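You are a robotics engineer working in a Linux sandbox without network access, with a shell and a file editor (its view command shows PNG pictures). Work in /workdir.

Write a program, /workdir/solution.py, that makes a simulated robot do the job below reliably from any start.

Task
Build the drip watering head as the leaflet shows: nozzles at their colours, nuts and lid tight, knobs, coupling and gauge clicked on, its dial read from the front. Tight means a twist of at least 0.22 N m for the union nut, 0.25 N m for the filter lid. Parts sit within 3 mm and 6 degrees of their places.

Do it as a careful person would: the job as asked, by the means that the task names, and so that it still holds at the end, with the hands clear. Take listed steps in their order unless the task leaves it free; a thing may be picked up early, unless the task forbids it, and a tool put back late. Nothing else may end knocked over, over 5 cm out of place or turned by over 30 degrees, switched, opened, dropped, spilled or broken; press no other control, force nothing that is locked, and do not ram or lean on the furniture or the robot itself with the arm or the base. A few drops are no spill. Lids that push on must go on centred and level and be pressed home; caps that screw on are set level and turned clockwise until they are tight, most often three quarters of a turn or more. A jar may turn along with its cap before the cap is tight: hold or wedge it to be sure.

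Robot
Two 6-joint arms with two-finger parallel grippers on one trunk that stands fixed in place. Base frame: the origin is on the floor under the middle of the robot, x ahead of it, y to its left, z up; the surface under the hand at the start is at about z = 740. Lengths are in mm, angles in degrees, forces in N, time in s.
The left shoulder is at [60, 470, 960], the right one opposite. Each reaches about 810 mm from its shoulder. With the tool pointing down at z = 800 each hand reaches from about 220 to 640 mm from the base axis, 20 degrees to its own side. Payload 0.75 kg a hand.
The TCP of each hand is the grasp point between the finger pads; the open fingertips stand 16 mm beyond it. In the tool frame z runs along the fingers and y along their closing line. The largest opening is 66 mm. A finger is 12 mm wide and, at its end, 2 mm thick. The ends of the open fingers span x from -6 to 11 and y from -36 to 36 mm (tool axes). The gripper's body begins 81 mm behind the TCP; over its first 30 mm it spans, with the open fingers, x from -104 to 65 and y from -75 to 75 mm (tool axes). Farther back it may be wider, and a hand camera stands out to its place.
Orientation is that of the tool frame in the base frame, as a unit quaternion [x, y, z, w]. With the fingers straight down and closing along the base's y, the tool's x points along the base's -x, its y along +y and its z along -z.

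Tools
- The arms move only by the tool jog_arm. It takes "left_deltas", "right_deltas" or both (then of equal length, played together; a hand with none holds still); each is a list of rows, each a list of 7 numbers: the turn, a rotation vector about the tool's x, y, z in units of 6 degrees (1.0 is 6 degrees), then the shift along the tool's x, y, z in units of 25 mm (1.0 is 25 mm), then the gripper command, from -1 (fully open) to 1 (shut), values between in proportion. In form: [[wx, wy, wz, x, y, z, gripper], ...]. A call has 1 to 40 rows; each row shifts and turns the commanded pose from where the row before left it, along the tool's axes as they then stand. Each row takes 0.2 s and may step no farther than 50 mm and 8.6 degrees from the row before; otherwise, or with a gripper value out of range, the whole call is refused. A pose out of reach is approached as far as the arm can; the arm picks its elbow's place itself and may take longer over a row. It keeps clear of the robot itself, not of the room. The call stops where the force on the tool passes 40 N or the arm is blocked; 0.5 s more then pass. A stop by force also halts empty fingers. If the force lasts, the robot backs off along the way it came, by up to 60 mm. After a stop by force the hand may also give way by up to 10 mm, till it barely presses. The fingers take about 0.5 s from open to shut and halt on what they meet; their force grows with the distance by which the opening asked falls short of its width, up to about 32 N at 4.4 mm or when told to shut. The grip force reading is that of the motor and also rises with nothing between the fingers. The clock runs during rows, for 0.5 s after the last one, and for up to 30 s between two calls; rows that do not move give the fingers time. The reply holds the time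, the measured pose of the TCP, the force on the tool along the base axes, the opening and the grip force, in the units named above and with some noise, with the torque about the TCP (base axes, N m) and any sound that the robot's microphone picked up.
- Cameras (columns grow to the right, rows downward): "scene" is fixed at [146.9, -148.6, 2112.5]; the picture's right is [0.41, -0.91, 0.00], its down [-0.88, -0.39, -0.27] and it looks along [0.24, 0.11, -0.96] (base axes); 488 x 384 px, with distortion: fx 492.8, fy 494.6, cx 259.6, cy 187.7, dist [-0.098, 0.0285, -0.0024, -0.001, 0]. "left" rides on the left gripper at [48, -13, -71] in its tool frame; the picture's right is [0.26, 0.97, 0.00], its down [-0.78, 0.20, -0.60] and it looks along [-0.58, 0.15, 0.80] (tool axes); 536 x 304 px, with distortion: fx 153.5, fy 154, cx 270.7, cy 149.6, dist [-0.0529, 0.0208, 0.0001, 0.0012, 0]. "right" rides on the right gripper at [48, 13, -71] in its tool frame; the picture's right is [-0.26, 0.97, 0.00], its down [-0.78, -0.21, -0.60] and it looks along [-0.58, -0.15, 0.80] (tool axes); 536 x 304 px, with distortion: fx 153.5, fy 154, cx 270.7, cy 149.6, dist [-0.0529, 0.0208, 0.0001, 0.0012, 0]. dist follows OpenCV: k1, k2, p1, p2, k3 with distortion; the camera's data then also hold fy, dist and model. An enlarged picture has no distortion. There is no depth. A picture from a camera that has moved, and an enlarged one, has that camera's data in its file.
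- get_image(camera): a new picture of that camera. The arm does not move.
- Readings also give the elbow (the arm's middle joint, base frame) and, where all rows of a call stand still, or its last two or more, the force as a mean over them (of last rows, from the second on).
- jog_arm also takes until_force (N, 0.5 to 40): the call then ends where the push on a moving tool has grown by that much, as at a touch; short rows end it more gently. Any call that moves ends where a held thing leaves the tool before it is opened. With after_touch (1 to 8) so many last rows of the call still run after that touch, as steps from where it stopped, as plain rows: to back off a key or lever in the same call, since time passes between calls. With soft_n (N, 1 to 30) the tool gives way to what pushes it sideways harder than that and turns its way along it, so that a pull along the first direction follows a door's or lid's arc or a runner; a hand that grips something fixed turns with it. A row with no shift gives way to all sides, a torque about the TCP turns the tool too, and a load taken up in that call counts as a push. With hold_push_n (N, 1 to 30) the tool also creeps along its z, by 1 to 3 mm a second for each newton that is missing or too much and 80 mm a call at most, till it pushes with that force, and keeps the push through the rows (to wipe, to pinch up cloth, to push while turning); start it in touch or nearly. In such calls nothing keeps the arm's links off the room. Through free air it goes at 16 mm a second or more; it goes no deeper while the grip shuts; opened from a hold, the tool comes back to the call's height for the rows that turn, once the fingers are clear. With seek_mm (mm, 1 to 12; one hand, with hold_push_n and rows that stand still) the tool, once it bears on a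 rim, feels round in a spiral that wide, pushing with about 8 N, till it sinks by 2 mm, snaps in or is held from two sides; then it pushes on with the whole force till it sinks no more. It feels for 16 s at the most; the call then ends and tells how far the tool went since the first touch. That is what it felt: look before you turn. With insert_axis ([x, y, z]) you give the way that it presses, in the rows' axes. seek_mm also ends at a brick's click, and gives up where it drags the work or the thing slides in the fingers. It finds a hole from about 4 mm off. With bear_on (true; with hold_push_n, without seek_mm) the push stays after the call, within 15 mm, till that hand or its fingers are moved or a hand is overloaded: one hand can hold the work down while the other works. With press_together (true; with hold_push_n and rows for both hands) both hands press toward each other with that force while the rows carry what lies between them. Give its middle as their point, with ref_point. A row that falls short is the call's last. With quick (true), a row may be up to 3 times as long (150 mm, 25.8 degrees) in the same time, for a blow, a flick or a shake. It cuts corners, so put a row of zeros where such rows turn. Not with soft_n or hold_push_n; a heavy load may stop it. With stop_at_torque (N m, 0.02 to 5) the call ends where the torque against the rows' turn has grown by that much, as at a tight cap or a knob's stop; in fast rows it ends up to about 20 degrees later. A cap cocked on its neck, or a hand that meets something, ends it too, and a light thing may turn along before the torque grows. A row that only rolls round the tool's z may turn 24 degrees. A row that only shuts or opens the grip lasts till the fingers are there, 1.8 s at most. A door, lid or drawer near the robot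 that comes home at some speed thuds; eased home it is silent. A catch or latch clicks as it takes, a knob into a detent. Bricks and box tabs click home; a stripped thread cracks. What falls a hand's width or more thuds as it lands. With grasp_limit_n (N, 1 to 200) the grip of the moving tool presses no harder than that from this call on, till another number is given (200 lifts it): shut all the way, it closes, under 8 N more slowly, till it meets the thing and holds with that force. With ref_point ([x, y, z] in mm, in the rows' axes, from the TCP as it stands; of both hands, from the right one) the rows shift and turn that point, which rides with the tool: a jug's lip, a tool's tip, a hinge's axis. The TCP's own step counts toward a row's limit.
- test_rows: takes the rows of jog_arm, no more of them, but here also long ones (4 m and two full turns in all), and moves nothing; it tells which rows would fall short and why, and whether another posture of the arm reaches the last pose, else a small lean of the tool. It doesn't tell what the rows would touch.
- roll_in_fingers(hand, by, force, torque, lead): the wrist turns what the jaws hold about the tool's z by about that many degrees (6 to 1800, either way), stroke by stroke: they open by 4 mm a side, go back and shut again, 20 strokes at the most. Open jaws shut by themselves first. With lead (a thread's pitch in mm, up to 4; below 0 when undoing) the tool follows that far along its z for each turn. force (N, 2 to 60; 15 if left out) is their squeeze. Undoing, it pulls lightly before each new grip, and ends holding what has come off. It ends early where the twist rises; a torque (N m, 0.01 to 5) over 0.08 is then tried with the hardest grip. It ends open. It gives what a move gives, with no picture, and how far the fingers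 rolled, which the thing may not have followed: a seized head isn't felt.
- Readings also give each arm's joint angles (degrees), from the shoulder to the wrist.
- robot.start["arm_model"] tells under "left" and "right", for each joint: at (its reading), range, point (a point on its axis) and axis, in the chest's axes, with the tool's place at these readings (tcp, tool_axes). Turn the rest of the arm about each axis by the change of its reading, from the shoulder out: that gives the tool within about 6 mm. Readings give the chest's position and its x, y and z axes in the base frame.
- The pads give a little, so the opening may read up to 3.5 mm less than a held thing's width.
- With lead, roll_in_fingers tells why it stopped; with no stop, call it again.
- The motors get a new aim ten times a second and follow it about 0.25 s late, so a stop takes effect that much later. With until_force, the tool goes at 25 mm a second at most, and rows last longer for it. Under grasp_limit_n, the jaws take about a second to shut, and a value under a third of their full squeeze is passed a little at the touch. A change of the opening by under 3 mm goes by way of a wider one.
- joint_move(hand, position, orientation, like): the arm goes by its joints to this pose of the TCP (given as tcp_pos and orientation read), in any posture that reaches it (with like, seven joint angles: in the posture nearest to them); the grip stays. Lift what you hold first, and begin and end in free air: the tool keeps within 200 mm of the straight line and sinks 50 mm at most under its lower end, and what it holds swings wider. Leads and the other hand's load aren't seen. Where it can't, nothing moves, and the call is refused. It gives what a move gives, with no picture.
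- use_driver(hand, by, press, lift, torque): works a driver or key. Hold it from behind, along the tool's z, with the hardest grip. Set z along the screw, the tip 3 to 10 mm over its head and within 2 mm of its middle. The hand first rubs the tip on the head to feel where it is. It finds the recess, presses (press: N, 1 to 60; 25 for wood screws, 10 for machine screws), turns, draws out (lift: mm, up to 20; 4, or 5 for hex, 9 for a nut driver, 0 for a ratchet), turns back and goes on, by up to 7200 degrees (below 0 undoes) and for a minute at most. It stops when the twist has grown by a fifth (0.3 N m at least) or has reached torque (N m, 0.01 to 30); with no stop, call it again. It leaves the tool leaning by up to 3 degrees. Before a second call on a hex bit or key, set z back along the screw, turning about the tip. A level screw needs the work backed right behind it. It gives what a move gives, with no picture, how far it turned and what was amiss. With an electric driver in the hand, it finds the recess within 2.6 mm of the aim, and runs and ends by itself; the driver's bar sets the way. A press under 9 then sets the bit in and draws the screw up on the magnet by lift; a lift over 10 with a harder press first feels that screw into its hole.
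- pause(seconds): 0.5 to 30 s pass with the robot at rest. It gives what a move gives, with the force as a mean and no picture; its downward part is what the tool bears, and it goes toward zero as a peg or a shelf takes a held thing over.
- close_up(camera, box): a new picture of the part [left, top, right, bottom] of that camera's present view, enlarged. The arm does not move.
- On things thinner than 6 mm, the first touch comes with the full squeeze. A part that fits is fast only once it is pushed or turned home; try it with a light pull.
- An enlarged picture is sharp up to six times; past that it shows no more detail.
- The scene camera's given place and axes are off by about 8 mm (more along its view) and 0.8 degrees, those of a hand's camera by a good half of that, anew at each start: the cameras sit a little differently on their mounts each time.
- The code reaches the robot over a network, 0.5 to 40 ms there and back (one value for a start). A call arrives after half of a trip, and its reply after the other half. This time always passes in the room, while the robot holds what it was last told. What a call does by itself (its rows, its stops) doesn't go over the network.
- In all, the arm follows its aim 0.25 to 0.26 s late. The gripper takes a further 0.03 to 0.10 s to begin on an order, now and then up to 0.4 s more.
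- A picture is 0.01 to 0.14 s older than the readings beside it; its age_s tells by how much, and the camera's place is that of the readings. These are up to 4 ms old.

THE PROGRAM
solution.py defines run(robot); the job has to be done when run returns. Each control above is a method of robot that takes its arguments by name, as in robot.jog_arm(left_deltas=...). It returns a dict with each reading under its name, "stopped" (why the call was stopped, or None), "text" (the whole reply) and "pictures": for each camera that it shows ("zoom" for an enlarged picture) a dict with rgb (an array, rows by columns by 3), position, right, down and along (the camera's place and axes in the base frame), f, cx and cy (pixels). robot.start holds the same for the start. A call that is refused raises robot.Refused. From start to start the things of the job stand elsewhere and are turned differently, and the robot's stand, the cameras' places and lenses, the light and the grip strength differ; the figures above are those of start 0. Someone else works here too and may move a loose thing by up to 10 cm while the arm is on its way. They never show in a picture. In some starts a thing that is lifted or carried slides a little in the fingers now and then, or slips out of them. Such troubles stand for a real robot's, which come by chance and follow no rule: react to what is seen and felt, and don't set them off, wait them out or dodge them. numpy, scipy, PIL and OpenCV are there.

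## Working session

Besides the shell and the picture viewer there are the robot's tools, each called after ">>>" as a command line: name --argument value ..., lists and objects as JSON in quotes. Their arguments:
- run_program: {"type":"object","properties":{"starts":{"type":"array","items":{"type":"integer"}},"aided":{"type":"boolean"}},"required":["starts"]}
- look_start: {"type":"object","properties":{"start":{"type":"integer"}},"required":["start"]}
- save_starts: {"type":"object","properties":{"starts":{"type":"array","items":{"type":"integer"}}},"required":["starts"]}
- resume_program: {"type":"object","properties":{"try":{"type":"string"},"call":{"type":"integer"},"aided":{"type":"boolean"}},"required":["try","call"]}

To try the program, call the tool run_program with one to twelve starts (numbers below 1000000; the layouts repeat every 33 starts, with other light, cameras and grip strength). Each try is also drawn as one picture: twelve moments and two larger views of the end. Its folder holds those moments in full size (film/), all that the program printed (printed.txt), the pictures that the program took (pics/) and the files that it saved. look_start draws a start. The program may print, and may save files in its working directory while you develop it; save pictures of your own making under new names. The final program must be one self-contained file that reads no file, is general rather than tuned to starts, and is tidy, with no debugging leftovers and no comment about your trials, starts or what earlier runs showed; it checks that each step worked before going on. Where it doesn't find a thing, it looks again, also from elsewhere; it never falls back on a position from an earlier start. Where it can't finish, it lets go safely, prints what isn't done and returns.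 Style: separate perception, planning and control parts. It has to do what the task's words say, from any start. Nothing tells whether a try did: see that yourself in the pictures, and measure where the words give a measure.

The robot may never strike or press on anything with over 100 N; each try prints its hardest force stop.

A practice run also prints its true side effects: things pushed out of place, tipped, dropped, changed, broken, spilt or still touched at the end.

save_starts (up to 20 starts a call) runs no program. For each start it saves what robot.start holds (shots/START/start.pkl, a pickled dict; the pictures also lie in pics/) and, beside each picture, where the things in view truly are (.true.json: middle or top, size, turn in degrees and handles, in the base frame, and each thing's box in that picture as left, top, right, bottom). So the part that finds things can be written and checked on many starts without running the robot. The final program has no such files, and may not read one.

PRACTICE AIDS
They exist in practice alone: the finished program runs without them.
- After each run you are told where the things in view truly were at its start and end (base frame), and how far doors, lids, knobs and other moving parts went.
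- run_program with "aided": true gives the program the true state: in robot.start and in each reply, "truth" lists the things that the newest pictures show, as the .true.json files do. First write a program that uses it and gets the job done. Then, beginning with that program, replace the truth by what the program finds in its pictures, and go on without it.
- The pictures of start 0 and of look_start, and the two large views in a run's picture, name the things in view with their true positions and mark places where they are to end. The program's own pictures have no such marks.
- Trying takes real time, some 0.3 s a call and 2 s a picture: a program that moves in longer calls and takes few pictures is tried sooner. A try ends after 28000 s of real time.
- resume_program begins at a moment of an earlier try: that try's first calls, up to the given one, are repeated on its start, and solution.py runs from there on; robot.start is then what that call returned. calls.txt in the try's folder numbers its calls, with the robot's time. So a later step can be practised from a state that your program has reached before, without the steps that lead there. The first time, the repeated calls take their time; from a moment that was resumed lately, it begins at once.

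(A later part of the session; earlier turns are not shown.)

```bash
cd /workdir && ls -la . src dev && cat src/10_geometry.py src/20_models.py
```

```text
.:
total 100
drwxr-xr-x 10 agent agent  4096 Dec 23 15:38 .
drwxr-xr-x 22 root  root   4096 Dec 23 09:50 ..
drwxr-xr-x  2 agent agent  4096 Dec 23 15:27 __pycache__
-rwxr-xr-x  1 agent agent   142 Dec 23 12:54 build.sh
drwxr-xr-x  2 agent agent  4096 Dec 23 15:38 dev
drwxr-xr-x  3 agent agent  4096 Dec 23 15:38 old
drwxr-xr-x  2 agent agent  4096 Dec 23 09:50 pics
drwxr-xr-x 71 agent agent  4096 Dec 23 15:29 runs
drwxr-xr-x 42 agent agent  4096 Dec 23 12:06 shots
-rw-r--r--  1 agent agent 51026 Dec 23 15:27 solution.py
drwxr-xr-x  2 agent agent  4096 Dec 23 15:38 src
drwxr-xr-x  3 agent agent  4096 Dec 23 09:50 start0

dev:
total 14756
drwxr-xr-x  2 agent agent    4096 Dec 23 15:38 .
drwxr-xr-x 10 agent agent    4096 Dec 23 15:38 ..
-rw-r--r--  1 agent agent   51745 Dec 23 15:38 L.py
-rw-r--r--  1 agent agent    2036 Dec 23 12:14 ba0.py
-rw-r--r--  1 agent agent     693 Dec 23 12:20 ba1.py
-rw-r--r--  1 agent agent    1748 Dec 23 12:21 ba2.py
-rw-r--r--  1 agent agent  403021 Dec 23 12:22 cal.pkl
-rw-r--r--  1 agent agent    2277 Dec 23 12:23 cal1.py
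-rw-r--r--  1 agent agent    2534 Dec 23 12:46 cal2.py
-rw-r--r--  1 agent agent     321 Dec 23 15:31 d1.py
-rw-r--r--  1 agent agent    1230 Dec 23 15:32 d2.py
-rw-r--r--  1 agent agent    1967 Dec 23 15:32 d3.py
-rw-r--r--  1 agent agent     691 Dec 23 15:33 d4.py
-rw-r--r--  1 agent agent    1788 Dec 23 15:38 d5.py
-rw-r--r--  1 agent agent    1154 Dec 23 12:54 dbg.py
-rw-r--r--  1 agent agent    8769 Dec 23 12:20 edge0.py
-rw-r--r--  1 agent agent     788 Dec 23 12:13 ex1.py
-rw-r--r--  1 agent agent    4955 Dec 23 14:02 ex10r.py
-rw-r--r--  1 agent agent    5340 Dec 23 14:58 ex11r.py
-rw-r--r--  1 agent agent    1676 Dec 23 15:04 ex12r.py
-rw-r--r--  1 agent agent    2877 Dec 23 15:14 ex13r.py
-rw-r--r--  1 agent agent    2547 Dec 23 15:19 ex14r.py
-rw-r--r--  1 agent agent    1505 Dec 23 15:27 ex15r.py
-rw-r--r--  1 agent agent    1288 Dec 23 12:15 ex2.py
-rw-r--r--  1 agent agent    1557 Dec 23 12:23 ex3.py
-rw-r--r--  1 agent agent     637 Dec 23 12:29 ex4.py
-rw-r--r--  1 agent agent     937 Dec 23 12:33 ex5.py
-rw-r--r--  1 agent agent    1877 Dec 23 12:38 ex6.py
-rw-r--r--  1 agent agent    1621 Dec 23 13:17 ex7.py
-rw-r--r--  1 agent agent    2240 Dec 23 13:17 ex7r.py
-rw-r--r--  1 agent agent    1524 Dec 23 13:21 ex8.py
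-rw-r--r--  1 agent agent    9273 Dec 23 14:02 ex9.py
-rw-r--r--  1 agent agent    2324 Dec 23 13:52 ex9r.py
-rw-r--r--  1 agent agent    3467 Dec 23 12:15 exlib.py
-rw-r--r--  1 agent agent    1046 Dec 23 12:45 fing1.py
-rw-r--r--  1 agent agent    1218 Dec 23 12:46 fing2.py
-rw-r--r--  1 agent agent    2092 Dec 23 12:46 fing3.py
-rw-r--r--  1 agent agent    1130 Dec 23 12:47 fing4.py
-rw-r--r--  1 agent agent    1529 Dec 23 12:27 fr1.py
-rw-r--r--  1 agent agent    1302 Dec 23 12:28 fr2.py
-rw-r--r--  1 agent agent    1103 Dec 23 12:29 fr3.py
-rw-r--r--  1 agent agent     998 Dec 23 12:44 fr4.py
-rw-r--r--  1 agent agent     851 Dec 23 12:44 fr5.py
-rw-r--r--  1 agent agent     633 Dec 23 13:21 fr6.py
-rw-r--r--  1 agent agent     733 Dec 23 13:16 fr7.py
-rw-r--r--  1 agent agent    2128 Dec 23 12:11 kin0.py
-rw-r--r--  1 agent agent   39094 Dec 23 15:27 lib.py
-rw-r--r--  1 agent agent 4051038 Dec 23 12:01 m1.png
-rw-r--r--  1 agent agent 2649433 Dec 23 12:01 m2.png
-rw-r--r--  1 agent agent 4058195 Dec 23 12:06 m3.png
-rw-r--r--  1 agent agent 2670136 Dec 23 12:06 m4.png
-rw-r--r--  1 agent agent     515 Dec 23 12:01 mont.py
-rw-r--r--  1 agent agent     469 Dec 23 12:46 mounts.pkl
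-rw-r--r--  1 agent agent     964 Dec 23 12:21 par.pkl
-rw-r--r--  1 agent agent     971 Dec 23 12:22 par2.pkl
-rw-r--r--  1 agent agent     770 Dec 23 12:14 poses0.pkl
-rw-r--r--  1 agent agent    3086 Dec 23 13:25 prof.py
-rw-r--r--  1 agent agent     799 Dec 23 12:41 rect.py
-rw-r--r--  1 agent agent     396 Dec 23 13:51 sh.py
-rw-r--r--  1 agent agent  615438 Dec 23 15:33 t.png
-rw-r--r--  1 agent agent     557 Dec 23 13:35 t1.py
-rw-r--r--  1 agent agent  302384 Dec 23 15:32 t2.png
-rw-r--r--  1 agent agent     628 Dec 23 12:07 tile.py
-rw-r--r--  1 agent agent     737 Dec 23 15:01 tmp.py
-rw-r--r--  1 agent agent     407 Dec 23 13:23 v1.py

src:
total 72
drwxr-xr-x  2 agent agent  4096 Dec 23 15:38 .
drwxr-xr-x 10 agent agent  4096 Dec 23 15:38 ..
-rw-r--r--  1 agent agent  6171 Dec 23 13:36 10_geometry.py
-rw-r--r--  1 agent agent  9841 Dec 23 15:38 20_models.py
-rw-r--r--  1 agent agent  9399 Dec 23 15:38 30_vision.py
-rw-r--r--  1 agent agent  9087 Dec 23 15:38 35_finding.py
-rw-r--r--  1 agent agent  5199 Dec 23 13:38 40_calibration.py
-rw-r--r--  1 agent agent 10894 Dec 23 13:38 60_control.py
"""Builds the drip watering head that the leaflet shows.

Lengths are in mm, angles in degrees and forces in N. A pose is a 4 x 4 matrix in the base frame.
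The parts of this file: geometry, models, perception, planning, control, the job.
"""
import itertools
from dataclasses import dataclass, field

import cv2
import numpy as np
from scipy.spatial import ConvexHull
from scipy.spatial.transform import Rotation

cv2.setNumThreads(1)

HANDS = ("left", "right")
UP = np.array([0.0, 0.0, 1.0])


class Trouble(Exception):
    """A step did not work; the caller may try again."""


# ======================================================================================
# Geometry
# ======================================================================================

def rot(vector):
    """The rotation matrix of a rotation vector."""
    return cv2.Rodrigues(np.radians(np.asarray(vector, float)))[0]


def rotvec(matrix):
    return Rotation.from_matrix(matrix).as_rotvec(degrees=True)


def pose(place=(0, 0, 0), turn=np.eye(3)):
    result = np.eye(4)
    result[:3, :3], result[:3, 3] = turn, place
    return result


def flat_pose(x, y, z, yaw=0.0):
    return pose((x, y, z), rot(UP * yaw))


def inverse(a):
    return pose(-a[:3, :3].T @ a[:3, 3], a[:3, :3].T)


def carry(a, points):
    return np.asarray(points, float) @ a[:3, :3].T + a[:3, 3]


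def shifted(a, by):
    return pose(a[:3, 3] + by, a[:3, :3])


def moved(a, twist):
    """The pose shifted by twist[:3] and turned about its own origin by twist[3:], in base axes."""
    return pose(a[:3, 3] + twist[:3], rot(twist[3:]) @ a[:3, :3])


def twist_between(a, b):
    return np.r_[b[:3, 3] - a[:3, 3], rotvec(b[:3, :3] @ a[:3, :3].T)]


def length(vector):
    return np.linalg.norm(vector, axis=-1)


def unit(vector):
    return vector / (length(vector)[..., None] + 1e-12)


def heading(vector):
    return np.degrees(np.arctan2(vector[1], vector[0]))


def wrap(angle):
    return (angle + 180) % 360 - 180


def turn_onto(a, b):
    """The shortest rotation vector that takes direction a to direction b."""
    axis = np.cross(a, b)
    return unit(axis) * np.degrees(np.arctan2(length(axis), a @ b))


def angle_between(a, b):
    return np.degrees(np.arctan2(length(np.cross(a, b)), a @ b))


def swing(axis, a, b):
    """The angle about an axis that brings direction a nearest to direction b."""
    return np.degrees(np.arctan2(np.cross(a, b) @ axis, a @ b - (a @ axis) * (b @ axis)))


def tool_turn(yaw, pitch=0.0):
    """Fingers down, pitched forward toward the heading yaw, with the camera behind them."""
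    return rot(UP * yaw) @ rot((0, -pitch, 0)) @ np.diag([-1.0, 1.0, -1.0])


class Kinematics:
    """One arm's chain of six joints."""

    JOINTS = [0, 1, 3, 4, 5, 6]
    REACH = 594.0

    def __init__(self, model, chest):
        self.zero = np.array(model["at"])[self.JOINTS]
        self.limits = np.array(model["range"])[self.JOINTS]
        self.points = np.array(model["point"])[self.JOINTS] + chest
        self.axes = unit(np.array(model["axis"])[self.JOINTS])
        self.tool = pose(model["tcp"] + chest, Rotation.from_matrix(np.transpose(model["tool_axes"])).as_matrix())
        self.shoulder = self.points[1]
        self.wrist = carry(inverse(self.tool), self.points[4])
        links = self.points[[2, 4]] - self.points[[1, 2]]
        self.links, self.bend = length(links), angle_between(*links)

    def chain(self, angles):
        """The tool's pose, and a point and the direction of each joint's axis."""
        frame, points, axes = np.eye(4), [], []
        for axis, point, angle in zip(self.axes, self.points, angles - self.zero):
            points.append(carry(frame, point))
            axes.append(frame[:3, :3] @ axis)
            turn = rot(axis * angle)
            frame = frame @ pose(point - turn @ point, turn)
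        return frame @ self.tool, np.array(points), np.array(axes)

    def forward(self, angles):
        return self.chain(angles)[0]

    def jacobian(self, angles, local=(0, 0, 0)):
        """The tool's pose, and the twist of a point of the tool for one degree of each joint."""
        tool, points, axes = self.chain(angles)
        return tool, np.vstack([np.radians(np.cross(axes, carry(tool, local) - points)).T, axes.T])

    def span(self, goal):
        """How far the wrist is from the shoulder in a pose."""
        return length(carry(goal, self.wrist) - self.shoulder)

    def backward(self, goal):
        """The joint angles for a pose; None near a joint's end, a stretched elbow or a straight wrist."""
        wrist, span, (upper, lower) = carry(goal, self.wrist), self.span(goal), self.links
        if not 200 < span < self.REACH:
            return None
        angles = self.zero.copy()
        angles[2] += np.degrees(np.arccos((span ** 2 - upper ** 2 - lower ** 2) / (2 * upper * lower))) - self.bend
        for joint in (0, 1):
            _, points, axes = self.chain(angles)
            angles[joint] += swing(axes[joint], points[4] - points[joint], wrist - points[joint])
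        _, points, _ = self.chain(angles)
        angles[4] = angle_between(points[4] - points[2], goal[:3, 2])
        if angles[4] < 15:
            return None
        for joint, column in ((3, 2), (5, 0)):
            tool, _, axes = self.chain(angles)
            angles[joint] = wrap(angles[joint] + swing(axes[joint], tool[:3, column], goal[:3, column]))
        tool, jacobian = self.jacobian(angles)
        angles += np.linalg.solve(jacobian, twist_between(tool, goal))
        return angles if ((angles > self.limits[:, 0] + 8) & (angles < self.limits[:, 1] - 8)).all() else None

    def weight_torques(self, angles):
        """About how many N m the arm's own weight puts on each joint."""
        tool, points, axes = self.chain(angles)
        middles = [0.3 * points[1] + 0.7 * points[2], (points[2] + points[4]) / 2, carry(tool, (-15, 0, -130))]
        torques = np.zeros(6)
        for joint, first in ((1, 0), (2, 1), (3, 2), (4, 2)):
            arm = np.sum(middles[first:] - points[joint], axis=0)
            torques[joint] = np.cross(arm, -0.0088 * UP) @ axes[joint]
        return torques


# ======================================================================================
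# Models: the shapes of the hand, the plate and the parts
# ======================================================================================

TABLE = 740.0
BOARD = TABLE + 8.0


class Shape:
    """The edges that a thing shows in a picture, and the cylinders that it fills."""

    def __init__(self):
        self.circles, self.walls, self.pipes, self.lines, self.cylinders = [], [], [], [], []

    def add_post(self, x, y, sections, circles):
        """An upright round thing: sections are (radius, z, radius, z), circles (radius, z)."""
        for r0, z0, r1, z1 in sections:
            self.walls.append((x, y, r0, z0, r1, z1))
            self.cylinders.append((x, y, z0, x, y, z1, min(r0, r1)))
        self.circles += [(x, y, z, r) for r, z in circles]

    def add_pipe(self, a, b, radius):
        self.pipes.append((np.array(a, float), np.array(b, float), radius))
        self.cylinders.append((*a, *b, radius))

    def add_lines(self, *corners):
        self.lines += [(np.array(a, float), np.array(b, float)) for a, b in zip(corners, corners[1:])]

    def solids(self, at):
        """Rows of (one end, other end, radius) in the base frame."""
        c = np.array(self.cylinders, float).reshape(-1, 7)
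        return np.c_[carry(at, c[:, :3]), carry(at, c[:, 3:6]), c[:, 6]]

    def edges(self, eye, step):
        """Points on the edges as seen from the eye, and the edges' directions there."""
        points, directions, lines = [], [], list(self.lines)
        for x, y, z, r in self.circles:
            a = np.linspace(0, 2 * np.pi, max(12, int(2 * np.pi * r / step)), endpoint=False)
            points.append(np.stack([x + r * np.cos(a), y + r * np.sin(a), z + 0 * a], 1))
            directions.append(np.stack([-np.sin(a), np.cos(a), 0 * a], 1))
        for x, y, r0, z0, r1, z1 in self.walls:
            to_eye = eye - (x, y, z0)
            cosine = (r0 + to_eye[2] * (r1 - r0) / (z1 - z0)) / (np.hypot(*to_eye[:2]) + 1e-9)
            for side in (-1, 1) if abs(cosine) < 1 else ():
                a = np.arctan2(to_eye[1], to_eye[0]) + side * np.arccos(cosine)
                out = np.array([np.cos(a), np.sin(a), 0])
                lines.append((r0 * out + (x, y, z0), r1 * out + (x, y, z1)))
        for a, b, r in self.pipes:
            axis = unit(b - a)
            to_eye = eye - a - axis * ((eye - a) @ axis)
            cosine = min(r / length(to_eye), 1)
            for side in (-1, 1):
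                out = cosine * unit(to_eye) + side * np.sqrt(1 - cosine ** 2) * np.cross(axis, unit(to_eye))
                lines.append((a + r * out, b + r * out))
        for a, b in lines:
            count = max(1, int(length(b - a) / step))
            points.append(a + ((np.arange(count) + 0.5) / count)[:, None] * (b - a))
            directions.append(np.tile(unit(b - a), (count, 1)))
        return np.vstack(points), np.vstack(directions)


# One finger in tool axes, with y counted outward from half the opening: z, x from, x to, y from, y to.
FINGER = [(16, -1.2, 8.5, 0, 2.1), (-30, -17.6, 18, 4.4, 21.7), (-47, -23, 26.5, 6, 26), (-81, -26, 26, 7, 28)]
FINGERTIP = np.array([3.6, 0.0, 16.0])
FINGER_CORNERS = np.array([[(x, y, z) for x in (x0, x1) for y in (y0, y1)] for z, x0, x1, y0, y1 in FINGER])
FINGER_PLANES = [np.unique(ConvexHull(np.vstack(pair)).equations.round(5), axis=0)
                 for pair in zip(FINGER_CORNERS, FINGER_CORNERS[1:])]


def finger_shape(gap):
    """The straight outlines of the open fingertips, in tool axes."""
    shape = Shape()
    for side in (-1, 1):
        for line in ([(0.0, -0.08, 16), (7.3, -0.08, 16)], [(-1.87, 0.1, 14.2), (-14.05, 3.44, -20)],
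                     [(8.92, 2.91, 14.08), (13.45, 12.32, -8)]):
            shape.add_lines(*[(x, side * (gap / 2 + y), z) for x, y, z in line])
    return shape


# The plate's frame lies on the table under its middle, with the labels toward -y.
PLATE_SIZE = np.array([119.4, 99.5, 15.0])
COLUMNS = (-78.0, 0.0, 78.0)
LABEL_ROW, OUTLET_ROW, VALVE_ROW, REAR_ROW = -86.8, -58.3, 1.7, 65.7


def plate_shape():
    shape, (w, d, top), pipe = Shape(), PLATE_SIZE, 27.35
    for x in COLUMNS:
        shape.add_post(x, OUTLET_ROW, [(13.0, top, 13.0, 46.3), (13.25, 46.3, 13.25, 56.4)],
                       [(13.0, top), (13.25, 46.3), (13.25, 56.4), (10.65, 56.4)])
        shape.add_post(x, VALVE_ROW, [(14.95, top, 14.95, 47.25), (3.5, 47.25, 3.5, 58.1)],
                       [(14.95, top), (14.95, 47.25), (3.5, 47.25), (3.5, 58.1)])
        shape.add_pipe((x, OUTLET_ROW, pipe), (x, VALVE_ROW, pipe), 9.0)
        shape.add_lines((x + 27.8, -96.3, top), (x + 27.8, -77.2, top), (x - 27.8, -77.2, top), (x - 27.8, -96.3, top))
    for x, body, shoulder, stud, end in ((-78, 15.65, 45.55, 7.3, 63.6), (78, 13.6, 45.45, 4.4, 57.6)):
        shape.add_post(x, REAR_ROW, [(body, top, body, shoulder), (stud, shoulder, stud, end)],
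                       [(body, top), (body, shoulder), (stud, shoulder), (stud, end)])
    shape.add_post(0, REAR_ROW, [(28.8, top, 28.8, 61.4), (23.65, 61.4, 23.65, 78.4)],
                   [(28.8, top), (28.8, 61.4), (23.65, 78.4), (20.55, 78.4)])
    for y in (VALVE_ROW, REAR_ROW):
        shape.add_pipe((-78, y, pipe), (78, y, pipe), 11.05)
    shape.add_pipe((0, VALVE_ROW, pipe), (0, REAR_ROW, pipe), 11.05)
    shape.add_lines(*[(x * w, y * d, top - 0.5) for x, y in ((-1, -1), (1, -1), (1, 1), (-1, 1), (-1, -1))])
    return shape


PLATE = plate_shape()


def lathe(profile, circles):
    """A round part from its outline and its visible circles, both as (radius, z)."""
    shape = Shape()
    shape.add_post(0, 0, [(*a, *b) for a, b in zip(profile, profile[1:]) if b[1] > a[1]], circles)
    return shape


def circle(radius, z, count=16):
    a = np.linspace(0, 2 * np.pi, count, endpoint=False)
    return np.c_[radius * np.cos(a), radius * np.sin(a), np.full(count, z)]


@dataclass(eq=False)
class Kind:
    """A kind of part. Its frame lies in the middle of its underside."""
    name: str
    colour: str
    shape: Shape
    grip_width: float
    grip_height: float      # of the fingertips over its underside
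    squeeze: float
    steepest: float         # how far the tool may lean while it puts the part on
    raised: float = 0.0     # how high its holder keeps it over the board
    reversible: bool = False
    shiny: bool = False     # its sides mirror the table

    def __post_init__(self):
        rings = {(r, z) for _, _, z, r in self.shape.circles} | {w[k:k + 2] for w in self.shape.walls for k in (2, 4)}
        self.hull = np.vstack([circle(r, z) for r, z in sorted(rings)])
        self.radius, self.height = self.hull[:, 0].max(), self.hull[:, 2].max()
        self.middle = UP * self.height / 2

    def resting(self, x, y, level, turn=np.eye(3)):
        """The pose in which it rests on a level with its middle over a place."""
        dx, dy, _ = turn @ self.middle
        return pose((x - dx, y - dy, level - (self.hull @ turn[2]).min()), turn)


NOZZLE_SHAPE = lathe([(10, 0), (10, 6.8), (6.4, 6.8), (6.4, 32.5), (2.9, 35), (2.9, 43), (2.2, 46)],
                     [(10, 6.8), (2.2, 46)])
NOZZLES = {colour: Kind(colour + " nozzle", colour, NOZZLE_SHAPE, 12.8, 21, 20, 35) for colour in ("red", "blue", "yellow")}
SCREEN = Kind("filter screen", "grey",
              lathe([(14, 0), (14, 47.5)], [(14, z) for z in (0.5, 5, 15, 19, 29, 33, 43)] + [(13, 48), (10.3, 48)]),
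              28, 35, 20, 50, reversible=True, shiny=True)
GASKET = Kind("filter gasket", "red", lathe([(29, 1), (29, 3)], [(29, 0.9), (28, 4), (25, 4)]),
              5, 1.0, 10, 20, raised=7, reversible=True)
LID = Kind("filter lid", "green", lathe([(28.9, 0.5), (28.9, 29)], [(28.7, 0.5), (28.4, 30)]), 57.8, 14, 200, 30)
COUPLING = Kind("hose coupling", "yellow",
                lathe([(14.6, 0), (14.6, 19.5), (12.4, 19.5), (12.4, 29), (6.3, 33), (6.3, 47), (5, 52)],
                      [(14.5, 0.5), (14.3, 19.5), (12.4, 29), (5, 52), (3.6, 52)]), 29.2, 6, 200, 30)
GAUGE = Kind("pressure gauge", "grey",
             lathe([(11, 0), (11, 16), (21.7, 16), (21.7, 31)], [(11, 0.3), (21.7, 16), (21.1, 32), (19.6, 32)]),
             43.4, 19, 200, 30, shiny=True)
KNOB = Kind("valve knob", "green", lathe([(13.9, 0.5), (13.9, 19)], [(13.7, 0.7), (13.45, 20)]), 27.8, 6, 200, 35)
SEAL = Kind("rubber seal", "red", lathe([(10, 1), (10, 4)], [(10, 0.9), (9, 5), (5, 5)]),
            20, 2.0, 6, 25, raised=7, reversible=True)
NUT = Kind("union nut", "grey", lathe([(17.8, 0.5), (17.8, 15)], [(17.6, 0.5), (17.05, 16), (7.4, 16)]),
           35.6, 4, 200, 30)
GASKET_WALL = 26.5          # the middle of the gasket's wall lies this far from its axis


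@dataclass(eq=False)
class Seat:
    """Where a part belongs on the plate."""
    kind: Kind
    x: float
    y: float
    rim: float              # the height of the part's underside where it first meets the plate's fitting
    home: float             # and where it ends
    fastening: str = "none"

    def at(self, z):
        return pose((self.x, self.y, z))


def leaflet_steps(colours):
    """The seats in the order of the leaflet, given the colours of the three labels."""
    return ([Seat(SCREEN, 0, REAR_ROW, 78.4, 42.0), Seat(GASKET, 0, REAR_ROW, 78.4, 61.4),
             Seat(LID, 0, REAR_ROW, 78.4, 66.0, "screw"), Seat(COUPLING, -78, REAR_ROW, 63.6, 45.9, "click"),
             Seat(GAUGE, 78, REAR_ROW, 57.6, 46.0, "click")]
            + [Seat(KNOB, x, VALVE_ROW, 58.1, 48.0, "click") for x in COLUMNS]
            + [Seat(SEAL, x, OUTLET_ROW, 56.4, 46.0) for x in COLUMNS]
            + [Seat(NOZZLES[colour], x, OUTLET_ROW, 56.4, 51.0) for x, colour in zip(COLUMNS, colours)]
            + [Seat(NUT, x, OUTLET_ROW, 97.0, 48.3, "screw") for x in COLUMNS])
```

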